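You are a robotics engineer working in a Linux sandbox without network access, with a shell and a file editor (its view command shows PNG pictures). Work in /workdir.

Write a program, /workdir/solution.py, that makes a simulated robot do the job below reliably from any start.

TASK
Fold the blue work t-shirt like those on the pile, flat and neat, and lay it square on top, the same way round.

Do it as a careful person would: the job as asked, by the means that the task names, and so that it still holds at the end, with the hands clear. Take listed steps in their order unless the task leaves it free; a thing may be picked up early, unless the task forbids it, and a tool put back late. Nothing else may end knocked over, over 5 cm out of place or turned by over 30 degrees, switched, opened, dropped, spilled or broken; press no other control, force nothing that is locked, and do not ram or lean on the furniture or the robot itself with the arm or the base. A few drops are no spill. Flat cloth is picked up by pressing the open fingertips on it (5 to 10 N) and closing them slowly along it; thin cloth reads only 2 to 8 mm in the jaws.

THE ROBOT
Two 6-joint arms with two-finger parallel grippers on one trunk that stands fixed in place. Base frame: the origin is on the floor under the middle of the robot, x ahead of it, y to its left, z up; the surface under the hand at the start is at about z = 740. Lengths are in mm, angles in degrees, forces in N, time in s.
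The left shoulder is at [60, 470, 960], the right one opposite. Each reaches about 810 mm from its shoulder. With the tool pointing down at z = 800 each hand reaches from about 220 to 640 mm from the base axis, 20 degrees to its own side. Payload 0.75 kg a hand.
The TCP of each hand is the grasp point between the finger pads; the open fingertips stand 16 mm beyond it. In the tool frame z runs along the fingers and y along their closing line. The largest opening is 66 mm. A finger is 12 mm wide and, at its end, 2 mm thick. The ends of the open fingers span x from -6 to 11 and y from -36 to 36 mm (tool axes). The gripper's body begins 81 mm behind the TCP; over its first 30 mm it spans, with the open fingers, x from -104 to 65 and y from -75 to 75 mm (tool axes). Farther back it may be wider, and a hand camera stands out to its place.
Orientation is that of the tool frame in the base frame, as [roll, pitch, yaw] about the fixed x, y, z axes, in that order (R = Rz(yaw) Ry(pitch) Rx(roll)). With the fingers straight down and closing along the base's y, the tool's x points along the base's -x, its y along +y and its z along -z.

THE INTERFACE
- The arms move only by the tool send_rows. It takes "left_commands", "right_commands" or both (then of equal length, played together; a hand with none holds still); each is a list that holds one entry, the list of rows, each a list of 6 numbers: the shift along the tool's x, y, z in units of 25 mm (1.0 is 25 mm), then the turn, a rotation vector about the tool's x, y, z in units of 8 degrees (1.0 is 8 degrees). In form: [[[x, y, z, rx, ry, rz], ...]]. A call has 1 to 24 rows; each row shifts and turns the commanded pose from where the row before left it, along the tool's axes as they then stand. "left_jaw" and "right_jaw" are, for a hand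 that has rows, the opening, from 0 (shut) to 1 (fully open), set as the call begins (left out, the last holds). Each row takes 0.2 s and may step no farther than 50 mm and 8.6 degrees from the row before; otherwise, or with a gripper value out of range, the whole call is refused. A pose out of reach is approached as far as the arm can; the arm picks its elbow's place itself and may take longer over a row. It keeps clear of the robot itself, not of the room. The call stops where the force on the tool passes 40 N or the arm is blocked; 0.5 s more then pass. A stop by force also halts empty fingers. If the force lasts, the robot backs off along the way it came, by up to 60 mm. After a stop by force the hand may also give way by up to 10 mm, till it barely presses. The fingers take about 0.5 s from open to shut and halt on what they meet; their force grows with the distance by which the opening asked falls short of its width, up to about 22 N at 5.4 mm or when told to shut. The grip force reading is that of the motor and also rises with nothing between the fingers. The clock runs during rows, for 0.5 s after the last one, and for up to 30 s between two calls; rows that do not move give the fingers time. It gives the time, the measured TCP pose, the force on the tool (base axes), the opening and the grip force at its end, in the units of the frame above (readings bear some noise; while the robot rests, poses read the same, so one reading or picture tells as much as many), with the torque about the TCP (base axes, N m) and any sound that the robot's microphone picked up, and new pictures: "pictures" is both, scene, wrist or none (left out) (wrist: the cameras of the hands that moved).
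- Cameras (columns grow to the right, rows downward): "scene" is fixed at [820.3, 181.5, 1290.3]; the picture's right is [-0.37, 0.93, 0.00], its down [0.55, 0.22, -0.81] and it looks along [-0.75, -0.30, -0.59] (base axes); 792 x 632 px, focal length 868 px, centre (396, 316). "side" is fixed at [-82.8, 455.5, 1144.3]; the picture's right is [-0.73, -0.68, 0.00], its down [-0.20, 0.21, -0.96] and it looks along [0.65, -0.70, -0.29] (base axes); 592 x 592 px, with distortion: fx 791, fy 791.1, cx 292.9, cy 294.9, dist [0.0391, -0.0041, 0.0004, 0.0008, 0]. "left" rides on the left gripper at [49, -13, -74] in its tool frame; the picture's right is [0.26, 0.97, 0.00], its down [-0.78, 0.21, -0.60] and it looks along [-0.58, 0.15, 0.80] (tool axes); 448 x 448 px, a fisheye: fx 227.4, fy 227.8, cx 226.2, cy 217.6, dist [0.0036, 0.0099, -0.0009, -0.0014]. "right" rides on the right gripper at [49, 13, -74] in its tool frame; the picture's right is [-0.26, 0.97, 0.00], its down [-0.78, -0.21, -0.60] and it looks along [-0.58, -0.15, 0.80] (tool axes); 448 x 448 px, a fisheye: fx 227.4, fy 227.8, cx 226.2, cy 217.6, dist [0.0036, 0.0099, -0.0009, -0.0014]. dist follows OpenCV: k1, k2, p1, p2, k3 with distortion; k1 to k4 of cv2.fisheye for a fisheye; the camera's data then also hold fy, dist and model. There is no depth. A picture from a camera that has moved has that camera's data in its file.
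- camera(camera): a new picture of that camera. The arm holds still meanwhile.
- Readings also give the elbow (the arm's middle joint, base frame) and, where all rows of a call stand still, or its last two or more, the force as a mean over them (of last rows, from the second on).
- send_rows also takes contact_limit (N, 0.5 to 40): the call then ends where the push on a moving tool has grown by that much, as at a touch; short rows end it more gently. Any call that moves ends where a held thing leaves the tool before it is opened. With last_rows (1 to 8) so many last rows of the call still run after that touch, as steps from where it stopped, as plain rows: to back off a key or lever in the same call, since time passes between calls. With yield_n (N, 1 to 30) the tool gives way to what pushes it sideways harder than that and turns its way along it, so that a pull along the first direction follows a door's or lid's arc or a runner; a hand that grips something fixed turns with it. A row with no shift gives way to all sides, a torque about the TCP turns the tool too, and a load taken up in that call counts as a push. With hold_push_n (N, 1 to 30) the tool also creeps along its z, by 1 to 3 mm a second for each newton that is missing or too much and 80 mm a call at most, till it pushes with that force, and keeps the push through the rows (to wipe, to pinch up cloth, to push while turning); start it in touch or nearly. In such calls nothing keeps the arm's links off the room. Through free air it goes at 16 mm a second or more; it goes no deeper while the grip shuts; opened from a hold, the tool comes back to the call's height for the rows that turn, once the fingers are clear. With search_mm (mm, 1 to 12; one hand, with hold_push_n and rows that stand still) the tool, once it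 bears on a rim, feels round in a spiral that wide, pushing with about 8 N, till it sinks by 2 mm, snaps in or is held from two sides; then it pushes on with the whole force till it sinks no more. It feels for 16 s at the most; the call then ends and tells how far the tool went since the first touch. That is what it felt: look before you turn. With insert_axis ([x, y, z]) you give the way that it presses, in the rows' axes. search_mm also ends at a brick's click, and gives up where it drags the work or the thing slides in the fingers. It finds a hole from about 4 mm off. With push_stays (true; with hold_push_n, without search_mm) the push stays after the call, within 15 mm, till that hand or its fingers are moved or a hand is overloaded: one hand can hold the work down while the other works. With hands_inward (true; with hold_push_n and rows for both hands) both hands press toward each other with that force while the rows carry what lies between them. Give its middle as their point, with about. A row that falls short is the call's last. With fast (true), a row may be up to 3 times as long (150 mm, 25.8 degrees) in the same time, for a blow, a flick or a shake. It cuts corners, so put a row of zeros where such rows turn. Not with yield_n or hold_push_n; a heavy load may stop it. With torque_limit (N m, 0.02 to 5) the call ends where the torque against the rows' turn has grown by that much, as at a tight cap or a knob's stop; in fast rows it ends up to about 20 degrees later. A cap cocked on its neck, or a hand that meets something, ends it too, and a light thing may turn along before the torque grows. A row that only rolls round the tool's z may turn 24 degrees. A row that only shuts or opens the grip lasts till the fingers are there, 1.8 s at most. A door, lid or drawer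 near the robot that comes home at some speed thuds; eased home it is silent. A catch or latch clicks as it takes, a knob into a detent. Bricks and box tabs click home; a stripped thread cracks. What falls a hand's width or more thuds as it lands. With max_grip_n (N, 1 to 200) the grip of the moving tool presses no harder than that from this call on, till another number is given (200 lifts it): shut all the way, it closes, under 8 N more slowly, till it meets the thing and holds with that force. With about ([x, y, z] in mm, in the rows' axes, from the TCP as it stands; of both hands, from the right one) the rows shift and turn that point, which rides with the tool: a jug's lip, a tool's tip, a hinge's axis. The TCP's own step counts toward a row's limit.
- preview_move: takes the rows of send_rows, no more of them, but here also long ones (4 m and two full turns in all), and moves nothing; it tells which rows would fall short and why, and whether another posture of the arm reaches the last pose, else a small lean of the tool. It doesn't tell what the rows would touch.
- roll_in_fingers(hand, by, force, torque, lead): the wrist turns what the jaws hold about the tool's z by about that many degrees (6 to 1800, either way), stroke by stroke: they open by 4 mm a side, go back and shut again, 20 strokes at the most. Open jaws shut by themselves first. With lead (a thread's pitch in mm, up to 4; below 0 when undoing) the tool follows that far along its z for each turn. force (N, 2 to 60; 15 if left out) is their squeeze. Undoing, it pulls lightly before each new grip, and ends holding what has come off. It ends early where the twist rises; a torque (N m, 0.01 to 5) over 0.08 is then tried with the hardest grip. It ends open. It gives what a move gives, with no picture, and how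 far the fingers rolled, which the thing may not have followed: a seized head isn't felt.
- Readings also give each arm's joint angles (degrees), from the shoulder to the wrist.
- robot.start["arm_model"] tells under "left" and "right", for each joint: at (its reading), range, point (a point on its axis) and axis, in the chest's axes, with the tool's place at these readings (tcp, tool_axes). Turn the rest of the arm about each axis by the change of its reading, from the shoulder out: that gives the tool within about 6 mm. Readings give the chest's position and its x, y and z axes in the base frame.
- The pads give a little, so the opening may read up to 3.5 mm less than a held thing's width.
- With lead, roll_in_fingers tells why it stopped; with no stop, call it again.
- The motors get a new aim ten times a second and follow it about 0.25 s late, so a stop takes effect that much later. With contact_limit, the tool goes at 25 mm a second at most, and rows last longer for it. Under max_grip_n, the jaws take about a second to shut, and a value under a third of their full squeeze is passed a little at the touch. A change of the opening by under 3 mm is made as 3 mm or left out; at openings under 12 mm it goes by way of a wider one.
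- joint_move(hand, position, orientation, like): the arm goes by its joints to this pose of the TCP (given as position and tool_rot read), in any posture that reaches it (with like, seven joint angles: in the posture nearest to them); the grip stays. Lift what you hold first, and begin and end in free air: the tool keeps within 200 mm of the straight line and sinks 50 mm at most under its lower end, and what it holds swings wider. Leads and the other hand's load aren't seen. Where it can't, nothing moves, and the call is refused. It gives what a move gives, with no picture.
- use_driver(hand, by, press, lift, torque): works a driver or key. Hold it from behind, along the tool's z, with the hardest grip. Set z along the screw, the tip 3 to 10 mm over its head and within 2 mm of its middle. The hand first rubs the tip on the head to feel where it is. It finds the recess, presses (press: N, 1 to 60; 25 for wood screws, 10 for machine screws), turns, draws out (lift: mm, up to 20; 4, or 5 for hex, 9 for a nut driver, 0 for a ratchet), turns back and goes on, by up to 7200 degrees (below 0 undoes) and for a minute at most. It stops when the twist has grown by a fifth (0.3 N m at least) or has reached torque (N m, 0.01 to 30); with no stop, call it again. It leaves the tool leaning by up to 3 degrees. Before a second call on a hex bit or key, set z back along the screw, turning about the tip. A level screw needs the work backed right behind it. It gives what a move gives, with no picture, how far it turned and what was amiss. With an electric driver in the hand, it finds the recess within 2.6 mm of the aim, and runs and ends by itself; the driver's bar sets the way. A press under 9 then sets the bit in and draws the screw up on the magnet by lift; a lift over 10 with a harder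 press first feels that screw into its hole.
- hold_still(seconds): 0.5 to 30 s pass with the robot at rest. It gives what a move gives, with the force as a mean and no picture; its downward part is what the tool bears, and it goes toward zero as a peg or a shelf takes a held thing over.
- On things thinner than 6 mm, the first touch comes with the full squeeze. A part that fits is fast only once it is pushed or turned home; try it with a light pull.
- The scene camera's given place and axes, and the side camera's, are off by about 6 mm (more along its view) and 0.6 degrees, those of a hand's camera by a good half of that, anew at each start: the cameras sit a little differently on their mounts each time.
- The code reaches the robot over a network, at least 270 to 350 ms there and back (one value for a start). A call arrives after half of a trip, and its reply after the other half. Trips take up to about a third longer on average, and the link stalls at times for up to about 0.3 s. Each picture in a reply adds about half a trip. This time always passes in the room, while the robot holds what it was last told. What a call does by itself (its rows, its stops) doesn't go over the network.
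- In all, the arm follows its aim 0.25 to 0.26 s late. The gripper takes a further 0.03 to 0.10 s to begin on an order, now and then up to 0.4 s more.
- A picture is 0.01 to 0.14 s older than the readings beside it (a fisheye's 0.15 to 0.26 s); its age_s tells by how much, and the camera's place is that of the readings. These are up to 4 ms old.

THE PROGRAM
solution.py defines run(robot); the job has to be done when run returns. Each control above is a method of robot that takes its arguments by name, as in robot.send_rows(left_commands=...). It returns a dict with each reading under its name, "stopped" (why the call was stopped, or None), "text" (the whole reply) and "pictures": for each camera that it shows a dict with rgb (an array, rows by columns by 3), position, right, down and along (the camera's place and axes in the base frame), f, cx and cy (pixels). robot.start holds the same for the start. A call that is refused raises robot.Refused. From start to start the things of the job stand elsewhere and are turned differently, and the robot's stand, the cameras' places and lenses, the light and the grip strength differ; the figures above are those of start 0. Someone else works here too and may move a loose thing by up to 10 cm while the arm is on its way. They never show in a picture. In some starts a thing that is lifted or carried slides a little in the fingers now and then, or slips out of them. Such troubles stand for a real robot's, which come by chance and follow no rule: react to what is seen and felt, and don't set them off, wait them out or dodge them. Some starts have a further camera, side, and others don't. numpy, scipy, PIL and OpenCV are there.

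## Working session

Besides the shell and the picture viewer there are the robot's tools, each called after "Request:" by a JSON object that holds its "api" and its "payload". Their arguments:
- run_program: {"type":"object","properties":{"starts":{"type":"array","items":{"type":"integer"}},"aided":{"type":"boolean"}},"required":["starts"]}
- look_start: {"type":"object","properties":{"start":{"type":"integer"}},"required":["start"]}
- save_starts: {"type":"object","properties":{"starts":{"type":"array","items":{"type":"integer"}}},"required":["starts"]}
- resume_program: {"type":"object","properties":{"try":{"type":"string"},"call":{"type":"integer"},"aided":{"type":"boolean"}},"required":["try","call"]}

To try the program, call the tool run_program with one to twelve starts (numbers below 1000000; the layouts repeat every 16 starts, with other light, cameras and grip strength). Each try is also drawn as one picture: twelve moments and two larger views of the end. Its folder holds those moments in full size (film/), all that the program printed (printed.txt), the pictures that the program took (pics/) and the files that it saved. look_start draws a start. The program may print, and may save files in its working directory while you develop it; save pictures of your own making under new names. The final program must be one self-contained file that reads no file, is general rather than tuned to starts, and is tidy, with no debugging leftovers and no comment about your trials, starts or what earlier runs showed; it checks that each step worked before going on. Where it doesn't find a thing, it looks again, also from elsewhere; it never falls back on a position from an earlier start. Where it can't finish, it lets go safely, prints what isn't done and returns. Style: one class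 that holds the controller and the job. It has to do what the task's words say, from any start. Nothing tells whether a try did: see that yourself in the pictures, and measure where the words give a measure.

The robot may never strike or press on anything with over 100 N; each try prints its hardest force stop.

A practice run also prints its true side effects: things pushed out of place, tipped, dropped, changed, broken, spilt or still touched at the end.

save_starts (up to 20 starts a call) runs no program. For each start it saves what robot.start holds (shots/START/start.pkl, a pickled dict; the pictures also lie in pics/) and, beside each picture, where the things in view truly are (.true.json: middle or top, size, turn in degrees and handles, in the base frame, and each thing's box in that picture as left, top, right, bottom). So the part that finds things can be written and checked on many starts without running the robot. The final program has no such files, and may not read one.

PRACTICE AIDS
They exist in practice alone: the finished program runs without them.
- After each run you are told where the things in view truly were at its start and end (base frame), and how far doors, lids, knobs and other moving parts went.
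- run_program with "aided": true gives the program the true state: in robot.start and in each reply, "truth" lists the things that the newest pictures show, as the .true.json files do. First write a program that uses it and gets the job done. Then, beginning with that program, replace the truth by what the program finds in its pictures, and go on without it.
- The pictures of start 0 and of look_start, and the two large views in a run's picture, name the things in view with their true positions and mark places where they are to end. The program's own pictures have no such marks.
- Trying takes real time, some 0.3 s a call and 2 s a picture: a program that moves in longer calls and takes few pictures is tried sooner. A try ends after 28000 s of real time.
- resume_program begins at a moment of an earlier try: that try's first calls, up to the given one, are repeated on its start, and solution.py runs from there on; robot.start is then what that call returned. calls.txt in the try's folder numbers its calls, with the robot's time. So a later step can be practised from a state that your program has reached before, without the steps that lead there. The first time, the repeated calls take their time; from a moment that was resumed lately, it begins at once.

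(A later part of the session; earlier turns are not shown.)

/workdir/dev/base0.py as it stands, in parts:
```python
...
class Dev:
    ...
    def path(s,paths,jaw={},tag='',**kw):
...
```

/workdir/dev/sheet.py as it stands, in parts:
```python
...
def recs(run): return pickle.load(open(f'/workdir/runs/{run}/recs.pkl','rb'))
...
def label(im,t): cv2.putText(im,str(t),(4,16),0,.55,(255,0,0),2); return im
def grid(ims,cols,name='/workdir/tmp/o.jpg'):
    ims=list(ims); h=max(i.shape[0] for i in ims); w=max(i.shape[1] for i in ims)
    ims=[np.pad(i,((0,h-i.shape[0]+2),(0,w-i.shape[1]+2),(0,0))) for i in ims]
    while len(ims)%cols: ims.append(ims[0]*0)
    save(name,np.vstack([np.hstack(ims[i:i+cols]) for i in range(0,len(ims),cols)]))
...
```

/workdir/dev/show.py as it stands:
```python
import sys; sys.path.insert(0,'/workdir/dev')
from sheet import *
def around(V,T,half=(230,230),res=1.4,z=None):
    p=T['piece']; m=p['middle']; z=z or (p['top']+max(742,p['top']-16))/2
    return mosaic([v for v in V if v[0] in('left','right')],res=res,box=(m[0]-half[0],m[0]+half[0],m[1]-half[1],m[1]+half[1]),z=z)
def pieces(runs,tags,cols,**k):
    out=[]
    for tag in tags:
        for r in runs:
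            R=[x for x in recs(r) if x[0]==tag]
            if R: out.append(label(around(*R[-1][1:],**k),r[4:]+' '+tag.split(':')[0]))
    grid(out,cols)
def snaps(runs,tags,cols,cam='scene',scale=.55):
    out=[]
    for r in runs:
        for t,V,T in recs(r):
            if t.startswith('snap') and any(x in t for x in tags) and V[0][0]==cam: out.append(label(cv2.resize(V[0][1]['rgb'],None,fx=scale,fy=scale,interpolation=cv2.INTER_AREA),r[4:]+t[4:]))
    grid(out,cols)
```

View /workdir/runs/029_start43/film.png

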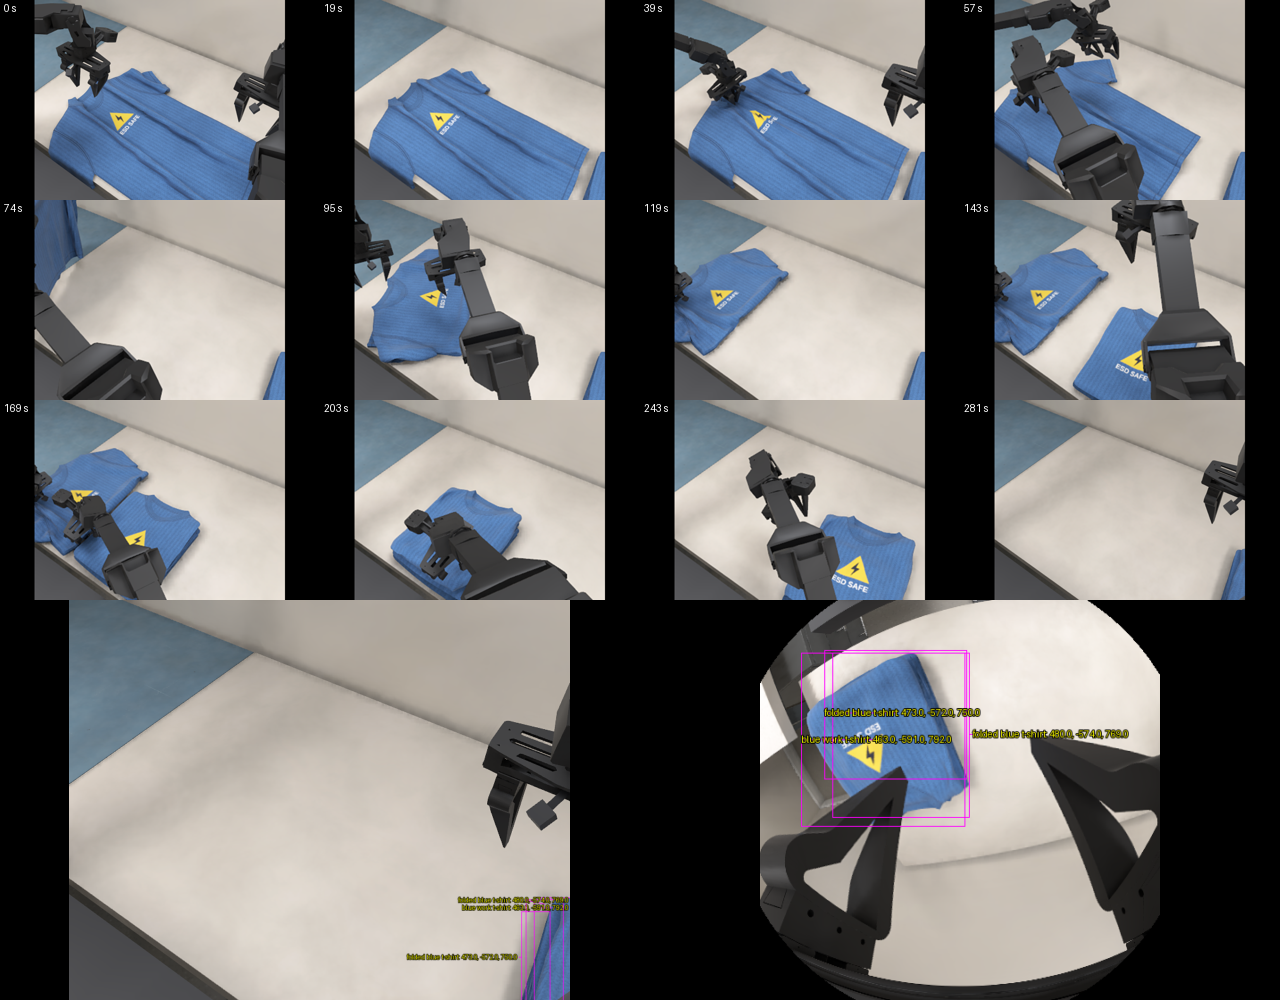

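```bash
cd /workdir && cat > /tmp/g.py <<'EOF'
import sys; sys.path.insert(0,'/workdir/dev')
from show import *
out=[]
for k in sys.argv[2:]:
    R=[x for x in recs(sys.argv[1]+'_start'+k) if x[0].startswith(('check_fold','put_pile_back'))]
    R=R[:3]+R[-1:]
    for i,x in enumerate(R): out.append(label(around(*x[1:],half=(230,200),res=1.1),k+' '+str(i)))
grid(out,4)
EOF
python3 /tmp/g.py 029 33 43 39; grep -h "put_pile_back\|push_pile" runs/029_start33/log.txt runs/029_start39/log.txt | grep -v -E "STATE|FOUND" | awk '$2>"#70" || length($2)>3' | grep " r tip\| l tip" | cut -c1-175 | grep -v "lean=[012] "
```

```text
push_pile/push_pile      #90 t=246.2 l tip=[395.4 138.1 877.1] err=[-1.9  2.4  1.9] lean=32 F=[-5.6  3.1  1.8] w=66.0 g=0.1 q=[ 18. 105.  40.  46. -79.] 
push_pile/push_pile      #91 t=248.1 l tip=[397.8 134.5 750.9] err=[ 0.5 -1.2  5.6] lean=32 F=[-1.3  0.4  3.1] w=66.0 g=0.1 q=[  34.  107.   60.   34. -104.] 
push_pile/push_pile      #92 t=252.6 l tip=[ 407.6 -129.5  747.2] err=[5.8 3.  1.9] lean=34 F=[-8.6 13.3  3. ] w=66.0 g=0.1 q=[ 66.  41.  20.  44. -34.] 
push_pile/push_pile      #93 t=254.9 l tip=[392.6 -87.  859.6] err=[ -2.6   1.  -15.6] lean=31 F=[ 4.9 -6.8 -2.7] w=66.0 g=0.0 q=[ 46.  57.  20.  51. -34.] 
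push_pile/push_pile      #96 t=265.2 r tip=[ 415.6 -109.3  881.7] err=[ 5.9 -1.9  2.9] lean=32 F=[ -6.9 -12.3  -1.6] w=66.0 g=0.2 q=[ 54.  40. -27. 110. 128.] 
push_pile/push_pile      #97 t=267.3 r tip=[ 416.6 -107.3  751. ] err=[6.9 0.1 2.3] lean=33 F=[-1.3 -0.9  1.3] w=66.0 g=0.1 q=[ 66.  42. -26.  98. 134.] 
push_pile/push_pile      #98 t=271.4 r tip=[ 451.2 -335.1  748.7] err=[ 2.8  2.4 -6.1] lean=32 F=[ 7.1  6.5 -6.8] w=66.0 g=0.1 q=[ 41.  94. -35.  67. 131.] 
push_pile/push_pile      #99 t=273.7 r tip=[ 445.8 -294.8  877.9] err=[ 2.1 -2.  -6.9] lean=33 F=[-0.2  0.  -3.1] w=66.0 g=0.1 q=[ 30.  85. -30.  86. 124.] 
push_pile/push_pile      #102 t=286.0 r tip=[ 456.5 -323.3  883.2] err=[3.2 0.3 4.4] lean=32 F=[-4.5 -5.4 -0.8] w=66.0 g=0.0 q=[ 27.  88. -31.  83. 122.] 
push_pile/push_pile      #103 t=287.9 r tip=[ 462.  -320.4  756.8] err=[8.7 3.2 8. ] lean=32 F=[1.6 1.5 2. ] w=66.0 g=0.0 q=[ 41.  90. -34.  68. 131.] 
push_pile/push_pile      #104 t=291.0 r tip=[ 477.2 -472.4  745.7] err=[ 4.1  6.  -3.1] lean=32 F=[ 7.   2.3 -4. ] w=66.0 g=0.0 q=[ 38. 101. -42.  57. 124.] 
push_pile/push_pile      #105 t=293.3 r tip=[ 472.3 -434.9  872.6] err=[ 0.9 -1.4 -6.1] lean=32 F=[-1.1 -0.8 -4.3] w=66.0 g=0.0 q=[ 24.  96. -35.  76. 116.] 
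push_pile/push_pile      #90 t=255.1 l tip=[395.  136.8 879.4] err=[-2.5  0.4  1.7] lean=32 F=[-5.   3.3  1.6] w=65.9 g=0.0 q=[ 17. 105.  42.  46. -83.] 
push_pile/push_pile      #91 t=257.0 l tip=[398.9 133.3 753.3] err=[ 1.3 -3.1  5.6] lean=33 F=[-0.4  0.2  1.6] w=65.9 g=0.1 q=[  34.  108.   61.   32. -108.] 
push_pile/push_pile      #92 t=261.6 l tip=[ 407.4 -130.9  750.2] err=[3.9 1.  2.5] lean=33 F=[-9.  14.3  3.2] w=65.9 g=0.0 q=[ 66.  40.  21.  44. -36.] 
push_pile/push_pile      #93 t=264.0 l tip=[393.9 -87.8 858.5] err=[ -1.8  -0.2 -19.2] lean=30 F=[ 1.  -1.1 -4.6] w=65.9 g=0.2 q=[ 47.  56.  20.  51. -35.] 
push_pile/push_pile      #96 t=274.9 r tip=[ 424.  -102.8  878.1] err=[4.7 0.4 2.9] lean=31 F=[ -8.1 -11.4  -1.4] w=65.9 g=0.1 q=[ 54.  39. -27. 106. 132.] 
push_pile/push_pile      #97 t=276.8 r tip=[ 423.2 -102.   747.4] err=[3.9 1.2 2.2] lean=32 F=[ -7.  -10.1   2.9] w=65.9 g=0.0 q=[ 68.  38. -26.  98. 136.] 
push_pile/push_pile      #98 t=280.4 r tip=[ 460.8 -280.9  742.3] err=[-0.1  5.6 -9. ] lean=32 F=[ 6.2  7.1 -4.1] w=65.9 g=0.1 q=[ 48.  81. -30.  73. 135.] 
push_pile/push_pile      #99 t=282.8 r tip=[ 454.9 -244.7  869.6] err=[ -2.   -3.  -11.7] lean=33 F=[-0.3 -0.7 -3.4] w=65.9 g=0.0 q=[ 38.  72. -28.  92. 130.] 
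push_pile/push_pile      #102 t=295.3 r tip=[ 456.8 -255.   875.4] err=[0.7 2.3 0.1] lean=31 F=[-5.8 -5.4  0. ] w=65.9 g=0.2 q=[ 36.  75. -28.  90. 130.] 
push_pile/push_pile      #103 t=297.1 r tip=[ 460.  -253.8  751.1] err=[3.9 3.5 5.8] lean=31 F=[0.2 1.  2.1] w=65.9 g=0.1 q=[ 48.  77. -29.  76. 137.] 
push_pile/push_pile      #104 t=300.6 r tip=[ 481.  -420.4  746. ] err=[ 2.   8.8 -2.9] lean=32 F=[ 5.2  3.7 -2.2] w=65.9 g=0.0 q=[ 41.  95. -37.  62. 131.] 
push_pile/push_pile      #105 t=303.0 r tip=[ 480.6 -382.6  869.5] err=[ 1.9  1.6 -9.4] lean=32 F=[-0.1 -0.7 -3.8] w=65.9 g=0.1 q=[ 29.  87. -32.  81. 124.] 
```

View /workdir/tmp/o.jpg

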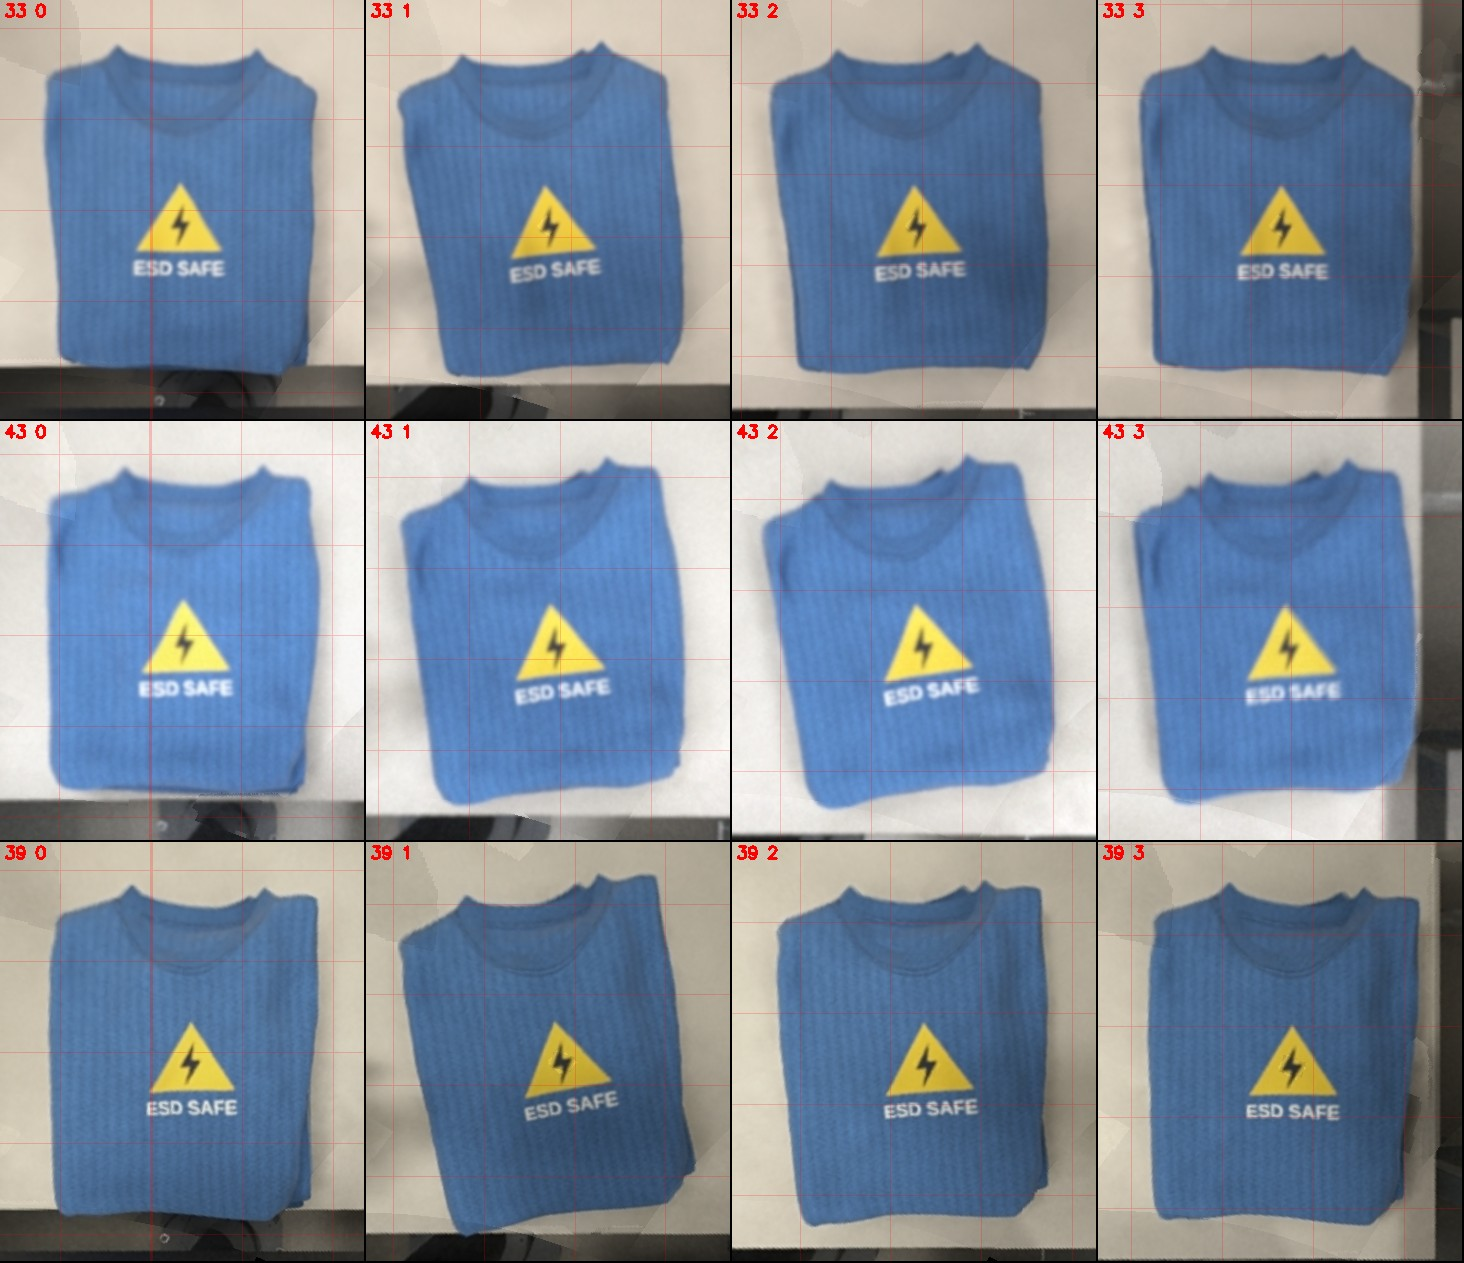

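```bash
cd /workdir && cat > /tmp/d.py <<'EOF'
import sys,ast,re,glob,numpy as np
np.set_printoptions(precision=0,suppress=True,linewidth=200)
for d in sorted(glob.glob('/workdir/runs/02[678]_start*')):
    try: L=open(d+'/log.txt',errors='ignore').read().split('\n')
    except: continue
    rows=[];cur=None;push=[]
    for l in L:
        if l.startswith('FOUND'):
            cur=dict(tag=l.split()[1],push=push); push=[]; rows.append(cur)
        elif l.startswith('TRUTH') and cur is not None and l.split()[1] not in cur: cur[l.split()[1]]=ast.literal_eval(l[l.index('{'):])
        elif 'push_pile' in l[:26] and 'lean=' in l and not re.search('lean=[012] ',l): push.append(l)
    rows=[r for r in rows if r['tag'].startswith(('check_fold','put_pile'))]
    if len(rows)<2: continue
    print('==',d[-11:],'lay',int(d.split('start')[1])%16)
    prev=None
    for r in rows:
        if not all(k in r for k in ('shirt','upper','lower')): continue
        c=np.array(r['upper']['centre'][:2]); a=np.radians(r['upper']['yaw']+90); R=np.array([[np.cos(a),np.sin(a)],[np.sin(a),-np.cos(a)]])
        f=lambda p:R@(np.array(p[:2])-c)
        s=f(r['shirt']['centre']); n=f(r['shirt']['neck']); lo=f(r['lower']['centre'])
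        if prev is not None:
            dist=np.linalg.norm(c-prev[0]); p=r['push'][-2]; p0=r['push'][-3]
            g=lambda p,k: re.search(k+r'=\[([^\]]*)\]',p).group(1).split()
            print(f"   {p.split()[3]} dist {dist:4.0f} drift {s-prev[1]} neck {n-prev[2]} = {100*(s-prev[1])[1]/max(dist,1):4.1f}%  lower {lo} yaw {r['upper']['yaw']+90:.0f} z {g(p0,'tip')[2]}->{g(p,'tip')[2]} F {g(p,'F')} top {r['shirt']['top_z']} t {r['shirt']['t']:.0f} {r['upper']['t']:.0f}")
        else: print('   start',s,n,lo)
        prev=c,s,n
EOF
python3 /tmp/d.py
```

```text
== 028_start16 lay 0
   start [-19. -11.] [167.  -3.] [-7.  3.]
   l dist  199 drift [-0.  2.] neck [1. 0.] =  1.1%  lower [-6. -5.] yaw 9 z 756.3->750.7 F ['-3.5', '7.7', '2.4'] top 817.0 t 267 267
   r dist  160 drift [-1. -0.] neck [ 0. -2.] = -0.2%  lower [-7. -5.] yaw 4 z 755.1->749.3 F ['6.6', '7.2', '-3.5'] top 817.0 t 288 288
   r dist  138 drift [1. 1.] neck [0. 2.] =  0.5%  lower [-7. -5.] yaw 2 z 754.4->751.5 F ['6.2', '3.9', '-1.8'] top 817.0 t 308 308
== 028_start17 lay 1
   start [-16.   0.] [162.   2.] [-7.  3.]
   l dist  201 drift [0. 5.] neck [0. 7.] =  2.4%  lower [-7. -4.] yaw 8 z 758.3->755.4 F ['-7.7', '12.9', '3.4'] top 809.0 t 271 271
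   r dist  233 drift [-0.  2.] neck [-1.  2.] =  0.9%  lower [-8. -4.] yaw 8 z 757.8->752.1 F ['5.5', '4.7', '-2.8'] top 809.0 t 293 293
   r dist  137 drift [-0.  4.] neck [1. 2.] =  2.6%  lower [-7. -4.] yaw 2 z 756.7->749.4 F ['5.5', '3.6', '2.9'] top 809.0 t 313 313
== 028_start18 lay 2
   start [-8. -4.] [164.  -0.] [-7.  3.]
   l dist  203 drift [-1.  8.] neck [0. 7.] =  4.0%  lower [-7.  3.] yaw 7 z 755.6->750.4 F ['-3.3', '5.6', '2.6'] top 812.0 t 254 254
   r dist  142 drift [-1.  4.] neck [0. 5.] =  3.1%  lower [-7.  3.] yaw 4 z 757.4->749.6 F ['6.8', '7.1', '-5.3'] top 812.0 t 275 275
   r dist  141 drift [2. 3.] neck [1. 1.] =  2.4%  lower [-7.  2.] yaw 2 z 756.5->750.9 F ['6.9', '4.1', '-3.4'] top 812.0 t 295 295
== 028_start19 lay 3
   start [-6. -1.] [173.   6.] [-7.  7.]
   l dist  197 drift [-1.  6.] neck [-0.  4.] =  3.0%  lower [-7. -2.] yaw 10 z 752.1->747.3 F ['-7.9', '12.3', '2.9'] top 817.0 t 272 272
   r dist  208 drift [-1.  3.] neck [-1.  4.] =  1.5%  lower [-8. -2.] yaw 8 z 756.1->749.6 F ['7.', '5.8', '-4.2'] top 817.0 t 294 294
   r dist  106 drift [-1.  3.] neck [-1.  4.] =  3.1%  lower [-8. -3.] yaw 5 z 756.->749.6 F ['4.3', '1.7', '-2.'] top 817.0 t 313 313
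   r dist   31 drift [1. 1.] neck [0. 0.] =  3.9%  lower [-7. -3.] yaw 4 z 756.5->749.2 F ['4.', '3.1', '-2.4'] top 817.0 t 331 331
== 028_start20 lay 4
   start [-16.  -2.] [171.  10.] [-8.  3.]
   l dist  205 drift [-0.  9.] neck [-0.  8.] =  4.2%  lower [-8.  2.] yaw 19 z 751.8->746.4 F ['-7.2', '13.3', '3.6'] top 820.0 t 270 270
   r dist  164 drift [1. 4.] neck [0. 4.] =  2.4%  lower [-7. -0.] yaw 16 z 756.7->749.7 F ['6.7', '6.2', '-5.7'] top 820.0 t 290 290
   r dist  107 drift [-1.  5.] neck [-0.  5.] =  4.2%  lower [  -7. -106.] yaw 5 z 756.5->755.4 F ['-2.4', '-0.4', '0.'] top 820.0 t 309 309
   r dist   30 drift [-1.  2.] neck [-1.  1.] =  7.9%  lower [  -8. -134.] yaw 0 z 756.5->750.7 F ['-2.7', '-1.4', '-1.5'] top 820.0 t 328 328
== 028_start21 lay 5
   start [-21.  -6.] [160.   3.] [-7.  7.]
   l dist  195 drift [-1.  6.] neck [-1.  5.] =  3.2%  lower [-7.  6.] yaw 12 z 760.1->754. F ['-8.5', '13.', '3.4'] top 818.0 t 272 272
   r dist  251 drift [-1.  8.] neck [0. 7.] =  3.4%  lower [-8.  4.] yaw 11 z 757.2->750.5 F ['2.7', '2.2', '-4.6'] top 818.0 t 295 295
   r dist   98 drift [-1.  4.] neck [-0.  4.] =  4.5%  lower [-7.  3.] yaw 7 z 755.->751.6 F ['-6.', '-0.9', '1.6'] top 818.0 t 314 314
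   r dist   40 drift [-1.  2.] neck [-1.  3.] =  4.2%  lower [-6. -3.] yaw 0 z 756.->752.9 F ['-8.5', '-1.', '1.5'] top 818.0 t 332 332
== 028_start23 lay 7
   start [-19.   6.] [159.  12.] [-8.  4.]
   l dist  193 drift [-1.  4.] neck [1. 3.] =  2.3%  lower [-6. -4.] yaw 9 z 761.6->757.5 F ['-7.2', '9.8', '2.7'] top 820.0 t 264 264
   r dist  209 drift [0. 0.] neck [0. 0.] =  0.0%  lower [-6. -5.] yaw 9 z 758.4->757.3 F ['6.', '5.', '-4.'] top 820.0 t 286 286
   r dist  139 drift [1. 1.] neck [ 0. -0.] =  0.7%  lower [-6. -4.] yaw 0 z 759.->755.9 F ['1.5', '2.2', '-1.7'] top 820.0 t 306 306
== 028_start24 lay 8
   start [-23.   3.] [160.   1.] [-7.  8.]
   l dist    0 drift [ 13. 189.] neck [ 13. 170.] = 18858.3%  lower [-7.  8.] yaw 2 z 753.9->747.9 F ['-7.6', '12.1', '1.8'] top 812.0 t 280 255
   r dist    0 drift [ -1. 128.] neck [ -2. 137.] = 12802.7%  lower [-7.  8.] yaw 2 z 758.7->751.9 F ['7.', '6.2', '-3.'] top 812.0 t 301 255
   r dist    0 drift [ 2. 98.] neck [ 2. 94.] = 9811.5%  lower [-7.  8.] yaw 2 z 758.2->753.7 F ['5.4', '4.8', '-2.6'] top 812.0 t 320 255
   r dist    0 drift [-3. 43.] neck [-1. 68.] = 4293.9%  lower [-7.  8.] yaw 2 z 757.6->752.4 F ['3.7', '2.', '-2.8'] top 812.0 t 339 255
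== 028_start26 lay 10
   start [-17.   5.] [171.  16.] [-7.  9.]
   l dist  187 drift [0. 5.] neck [-1.  3.] =  2.4%  lower [-6. -4.] yaw 5 z 756.2->751.2 F ['-7.6', '10.3', '1.1'] top 815.0 t 259 254
   r dist  248 drift [-1.  6.] neck [-1.  5.] =  2.3%  lower [ -24. -251.] yaw -1 z 756.4->751.9 F ['8.2', '5.1', '-4.4'] top 815.0 t 282 282
== 028_start27 lay 11
   start [-8. -1.] [166.  -0.] [-8.  2.]
   l dist  180 drift [0. 6.] neck [1. 4.] =  3.5%  lower [-8. -3.] yaw 8 z 756.4->751.7 F ['-5.3', '8.7', '2.5'] top 818.0 t 262 262
   r dist  204 drift [-1. -1.] neck [-1.  2.] = -0.5%  lower [-8. -3.] yaw 7 z 756.7->750.4 F ['4.7', '6.2', '-3.2'] top 818.0 t 285 285
   r dist  139 drift [-0.  2.] neck [-1.  2.] =  1.6%  lower [-8. -4.] yaw 5 z 756.4->748.5 F ['4.6', '3.', '-1.8'] top 818.0 t 304 304
== 028_start28 lay 12
   start [-22.   4.] [159.  11.] [-6.  1.]
   l dist  184 drift [-2.  6.] neck [-1.  5.] =  3.1%  lower [-6. -2.] yaw 26 z 756.8->750.6 F ['-7.2', '13.2', '2.4'] top 815.0 t 273 273
   r dist  146 drift [ 0. -1.] neck [-0.  1.] = -0.5%  lower [-7. -2.] yaw 19 z 754.6->747.4 F ['8.5', '8.1', '-3.8'] top 815.0 t 294 294
   r dist  140 drift [-1.  5.] neck [-1.  0.] =  3.3%  lower [-8. -6.] yaw 1 z 758.7->758.5 F ['-10.1', '-3.4', '1.3'] top 815.0 t 313 313
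== 028_start29 lay 13
   start [-12.  -4.] [174.   1.] [-6.  5.]
   l dist  190 drift [-1.  7.] neck [-1.  8.] =  3.5%  lower [-7.  4.] yaw 7 z 756.3->751.3 F ['-7.1', '11.9', '1.7'] top 816.0 t 226 226
   r dist  142 drift [-0.  5.] neck [-0.  3.] =  3.7%  lower [-7.  3.] yaw 6 z 750.8->747.2 F ['5.4', '6.1', '-4.9'] top 816.0 t 247 247
   r dist   61 drift [-0.  3.] neck [-1.  4.] =  5.2%  lower [-7.  3.] yaw 1 z 755.4->748. F ['2.7', '2.5', '-4.8'] top 816.0 t 266 266
```

```bash
cd /workdir && for k in 32 33 34 35 40 42 43 36 37 39 41; do echo "== $k $(grep STATE runs/029_start$k/log.txt | tail -1 | grep -o "'joint_error.*'mount" | cut -c1-150) $(grep STATE runs/029_start$k/log.txt | tail -1 | grep -o "'level': {[^}]*}")"; awk '/^CHECK/{f=1} f' runs/029_start$k/log.txt | grep "^push_pile" | grep -v "lean=[012] " | awk 'NR%4==3' | cut -c26-150; done; stat -c '%y %n' runs/029_start32/pics/* | sed -n '1p;8p;14p;20p;30p;$p'; stat -c '%y %n' runs/029_start*/printed.txt
```

```text
== 32 'joint_error': {'left': [0.394, -0.269, 0.434, -2.924, -2.99, -3.716], 'right': [-1.531, 0.067, 0.308, 3.013, -0.128, -0.748]}, 'mount 'level': {'left': -0.8878660824123017, 'right': -5.363202727210137}
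#89 t=229.5 l tip=[ 410.8 -123.9  750.5] err=[ 6.2  3.6 -1.6] lean=33 F=[-9.3 14.4  3.3] w=65.9 g=0.0 q=[ 67.  41.  17.  47. 
#95 t=247.3 r tip=[ 444.2 -248.2  747.1] err=[-2.4  2.6 -6.5] lean=32 F=[ 6.   8.8 -5.2] w=65.9 g=0.1 q=[ 50.  77. -28.  77. 
#101 t=266.9 r tip=[ 441.6 -386.7  749.8] err=[-1.7  6.5 -3.9] lean=32 F=[ 6.4  5.1 -2.8] w=65.9 g=0.1 q=[ 38. 100. -35.  61.
== 33 'joint_error': {'left': [-0.458, 0.366, 0.41, 1.068, -2.224, 2.019], 'right': [-1.016, 0.29, 0.342, 3.123, -2.007, 4.711]}, 'mount 'level': {'left': -7.754166182038489, 'right': -4.241332411597114}
#92 t=252.6 l tip=[ 407.6 -129.5  747.2] err=[5.8 3.  1.9] lean=34 F=[-8.6 13.3  3. ] w=66.0 g=0.1 q=[ 66.  41.  20.  44. -34
#98 t=271.4 r tip=[ 451.2 -335.1  748.7] err=[ 2.8  2.4 -6.1] lean=32 F=[ 7.1  6.5 -6.8] w=66.0 g=0.1 q=[ 41.  94. -35.  67. 
#104 t=291.0 r tip=[ 477.2 -472.4  745.7] err=[ 4.1  6.  -3.1] lean=32 F=[ 7.   2.3 -4. ] w=66.0 g=0.0 q=[ 38. 101. -42.  57.
== 34 'joint_error': {'left': [0.067, 0.404, 0.774, -1.819, -3.202, 0.928], 'right': [-0.228, -0.032, 0.547, 0.064, -0.548, 0.127]}, 'mount 'level': {'left': -8.0, 'right': -4.288314596119676}
#93 t=246.7 l tip=[ 408.9 -133.5  745.2] err=[5.9 2.6 0.2] lean=35 F=[-6.8 12.6  2.5] w=65.9 g=0.2 q=[ 67.  40.  19.  44. -38
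#99 t=266.1 r tip=[ 442.2 -375.   747. ] err=[-2.7  8.2 -7.7] lean=31 F=[ 7.1  5.6 -5. ] w=65.9 g=0.1 q=[ 38. 100. -32.  62. 
== 35 'joint_error': {'left': [2.17, 0.185, -0.163, -6.775, 0.753, -2.016], 'right': [-0.024, 0.069, 0.464, -0.759, -0.828, 4.554]}, 'mount 'level': {'left': -5.0336526971125295, 'right': -1.3261890528094682}
#90 t=237.7 l tip=[ 403.8 -131.5  749.3] err=[4.2 2.6 1.4] lean=33 F=[-8.4 14.6  3.6] w=66.0 g=0.1 q=[ 67.  41.  10.  42. -34
#96 t=255.6 r tip=[ 434.8 -289.   749.8] err=[-0.6  2.6 -7.8] lean=32 F=[ 6.8  7.  -6.7] w=65.5 g=0.1 q=[ 42.  91. -29.  68. 
#102 t=274.4 r tip=[ 441.5 -383.1  749.9] err=[ 0.4  6.2 -4.6] lean=32 F=[ 5.4  4.3 -4.2] w=65.5 g=0.3 q=[ 36. 104. -35.  58.
#108 t=292.4 r tip=[ 535.5 -423.2  756. ] err=[1.  7.1 1.2] lean=31 F=[-8.3 -1.9  2.1] w=65.5 g=0.1 q=[ 47.  80. -32.  68. 12
== 40 'joint_error': {'left': [0.273, 0.232, 0.276, -0.593, -1.398, -2.295], 'right': [-0.739, 0.369, -0.231, 1.345, 0.385, 1.275]}, 'mount 'level': {'left': -3.0828945954665414, 'right': -3.1549358493030013}
#95 t=253.2 l tip=[ 421.9 -127.   747.6] err=[ 5.7  3.  -2.3] lean=35 F=[-7.9 11.9  2.8] w=65.6 g=0.1 q=[ 68.  39.  21.  44. 
#101 t=271.9 r tip=[ 475.3 -310.1  747.2] err=[-1.6  7.2 -8.7] lean=32 F=[ 8.4  5.7 -5.7] w=65.9 g=0.0 q=[ 48.  80. -28.  74.
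#107 t=290.5 r tip=[ 415.  -340.6  749.8] err=[-0.6  7.3 -6. ] lean=31 F=[ 5.5  5.5 -5. ] w=65.9 g=0.2 q=[ 38. 101. -30.  63.
== 42 'joint_error': {'left': [-0.12, 0.325, -0.232, 0.588, 0.243, 1.169], 'right': [0.177, 0.328, 0.449, 0.139, -2.265, 2.45]}, 'mount 'level': {'left': -1.8309183072942687, 'right': -2.1279842220952787}
#88 t=244.6 l tip=[ 411.7 -139.1  751.6] err=[9.1 4.3 0.4] lean=37 F=[-8.1 12.4  4. ] w=66.0 g=0.0 q=[ 68.  40.  23.  41. -41
#94 t=263.2 r tip=[ 431.8 -322.7  751.2] err=[ 0.2  8.1 -5.7] lean=32 F=[ 5.7  5.7 -2.7] w=65.6 g=0.0 q=[ 40.  94. -28.  69. 
== 43 'joint_error': {'left': [1.271, 0.156, 0.56, -2.838, 1.598, 1.692], 'right': [-1.71, 0.131, -0.066, 4.901, 2.499, -1.358]}, 'mount 'level': {'left': -7.711314120400061, 'right': -3.8209477079481076}
#89 t=230.9 l tip=[ 405.2 -138.9  747.4] err=[4.7 4.  2.1] lean=36 F=[-4.6  6.9  3.7] w=66.1 g=0.1 q=[ 66.  43.  18.  36. -36
#95 t=248.6 r tip=[ 416.9 -295.9  751.2] err=[-2.7  5.1 -4. ] lean=32 F=[ 5.2  6.3 -4.6] w=65.8 g=0.1 q=[ 40.  97. -36.  62. 
#101 t=267.8 r tip=[ 463.5 -426.5  749.7] err=[-0.8  8.  -1. ] lean=32 F=[ 0.1  2.1 -1.1] w=65.8 g=0.0 q=[ 37. 102. -42.  54.
== 36 'joint_error': {'left': [0.896, -0.049, 0.833, -1.458, -3.562, 2.175], 'right': [-1.021, -0.01, -0.021, 4.591, -3.003, 1.315]}, 'mount 'level': {'left': -4.475600260950955, 'right': -2.5217659520992584}
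#88 t=236.6 l tip=[ 402.  -140.4  748.6] err=[2.2 2.7 0.1] lean=34 F=[-7.1 12.9  4. ] w=66.1 g=0.0 q=[ 67.  41.   7.  42. -14
#94 t=253.8 r tip=[ 497.5 -240.9  745.5] err=[ -1.9   5.  -11. ] lean=32 F=[ 8.   8.  -4.8] w=66.1 g=0.0 q=[ 55.  66. -33.  8
#100 t=273.1 r tip=[ 542.9 -381.3  746.4] err=[-3.1  6.  -9.7] lean=31 F=[-2.7 -0.2 -1.8] w=66.1 g=0.0 q=[ 52.  71. -35.  76.
== 37 'joint_error': {'left': [-0.309, 0.146, 0.258, 1.638, 0.947, 0.126], 'right': [-1.337, -0.059, -0.027, 3.734, 1.241, -2.748]}, 'mount 'level': {'left': -2.6880095520029954, 'right': -0.4577955525070365}
#96 t=256.2 l tip=[ 412.2 -142.1  752. ] err=[5.8 2.3 1.7] lean=36 F=[-5.2  9.9  2.3] w=66.0 g=0.1 q=[ 67.  40.  18.  37. -29
#102 t=274.9 r tip=[ 476.8 -331.   752.4] err=[-0.6  7.5 -5. ] lean=32 F=[ 6.9  6.2 -1.6] w=65.8 g=0.1 q=[ 43.  89. -36.  64.
#108 t=294.6 r tip=[ 529.3 -467.4  754.6] err=[0.5 9.7 0.8] lean=31 F=[-7.3 -0.9  4.6] w=65.8 g=0.4 q=[ 45.  85. -38.  62. 12
== 39 'joint_error': {'left': [-1.053, 0.546, 0.008, 3.08, -1.17, -2.837], 'right': [-0.718, 0.545, -0.023, 2.74, -0.956, 0.056]}, 'mount 'level': {'left': -5.311889558730513, 'right': -7.758560134804952}
#92 t=261.6 l tip=[ 407.4 -130.9  750.2] err=[3.9 1.  2.5] lean=33 F=[-9.  14.3  3.2] w=65.9 g=0.0 q=[ 66.  40.  21.  44. -36
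#98 t=280.4 r tip=[ 460.8 -280.9  742.3] err=[-0.1  5.6 -9. ] lean=32 F=[ 6.2  7.1 -4.1] w=65.9 g=0.1 q=[ 48.  81. -30.  73. 
#104 t=300.6 r tip=[ 481.  -420.4  746. ] err=[ 2.   8.8 -2.9] lean=32 F=[ 5.2  3.7 -2.2] w=65.9 g=0.0 q=[ 41.  95. -37.  62.
== 41 'joint_error': {'left': [-0.856, 0.233, 0.299, 1.938, -1.102, -3.89], 'right': [0.198, 0.262, -0.316, -0.424, 0.42, 2.549]}, 'mount 'level': {'left': -3.570540506938187, 'right': -1.4076965530883854}
#95 t=264.2 l tip=[ 428.1 -121.4  752. ] err=[5.1 1.6 2.6] lean=34 F=[-6.9 10.   3.5] w=66.1 g=0.1 q=[ 67.  40.  20.  44. -37
#101 t=283.0 r tip=[ 491.7 -281.9  751. ] err=[-1.2  6.6 -6.6] lean=32 F=[ 7.6  6.1 -2.1] w=66.1 g=0.1 q=[ 50.  74. -28.  75.
#107 t=302.9 r tip=[ 515.7 -420.5  749.5] err=[-0.   8.2 -5.5] lean=32 F=[ 5.   3.3 -1.3] w=66.1 g=0.1 q=[ 45.  86. -33.  65.
1970-01-01 00:00:00.000000000 +0000 runs/029_start32/pics/000_left.json
1970-01-01 00:00:00.000000000 +0000 runs/029_start32/pics/000_side.png
1970-01-01 00:00:00.000000000 +0000 runs/029_start32/pics/002_left.png
1970-01-01 00:00:00.000000000 +0000 runs/029_start32/pics/004_right.png
1970-01-01 00:00:00.000000000 +0000 runs/029_start32/pics/008_right.png
1970-01-01 00:00:00.000000000 +0000 runs/029_start32/pics/137_right.png
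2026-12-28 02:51:50.768252510 +0000 runs/029_start32/printed.txt
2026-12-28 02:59:09.252232819 +0000 runs/029_start33/printed.txt
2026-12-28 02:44:24.272272562 +0000 runs/029_start34/printed.txt
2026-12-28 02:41:47.992279580 +0000 runs/029_start35/printed.txt
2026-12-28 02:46:28.452266985 +0000 runs/029_start36/printed.txt
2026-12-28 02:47:16.164264843 +0000 runs/029_start37/printed.txt
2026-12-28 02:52:55.536249602 +0000 runs/029_start38/printed.txt
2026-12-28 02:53:44.772247391 +0000 runs/029_start39/printed.txt
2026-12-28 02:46:02.128268167 +0000 runs/029_start40/printed.txt
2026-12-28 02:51:45.828278743 +0000 runs/029_start41/printed.txt
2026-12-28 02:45:18.752270115 +0000 runs/029_start42/printed.txt
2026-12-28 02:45:08.652270569 +0000 runs/029_start43/printed.txt
```

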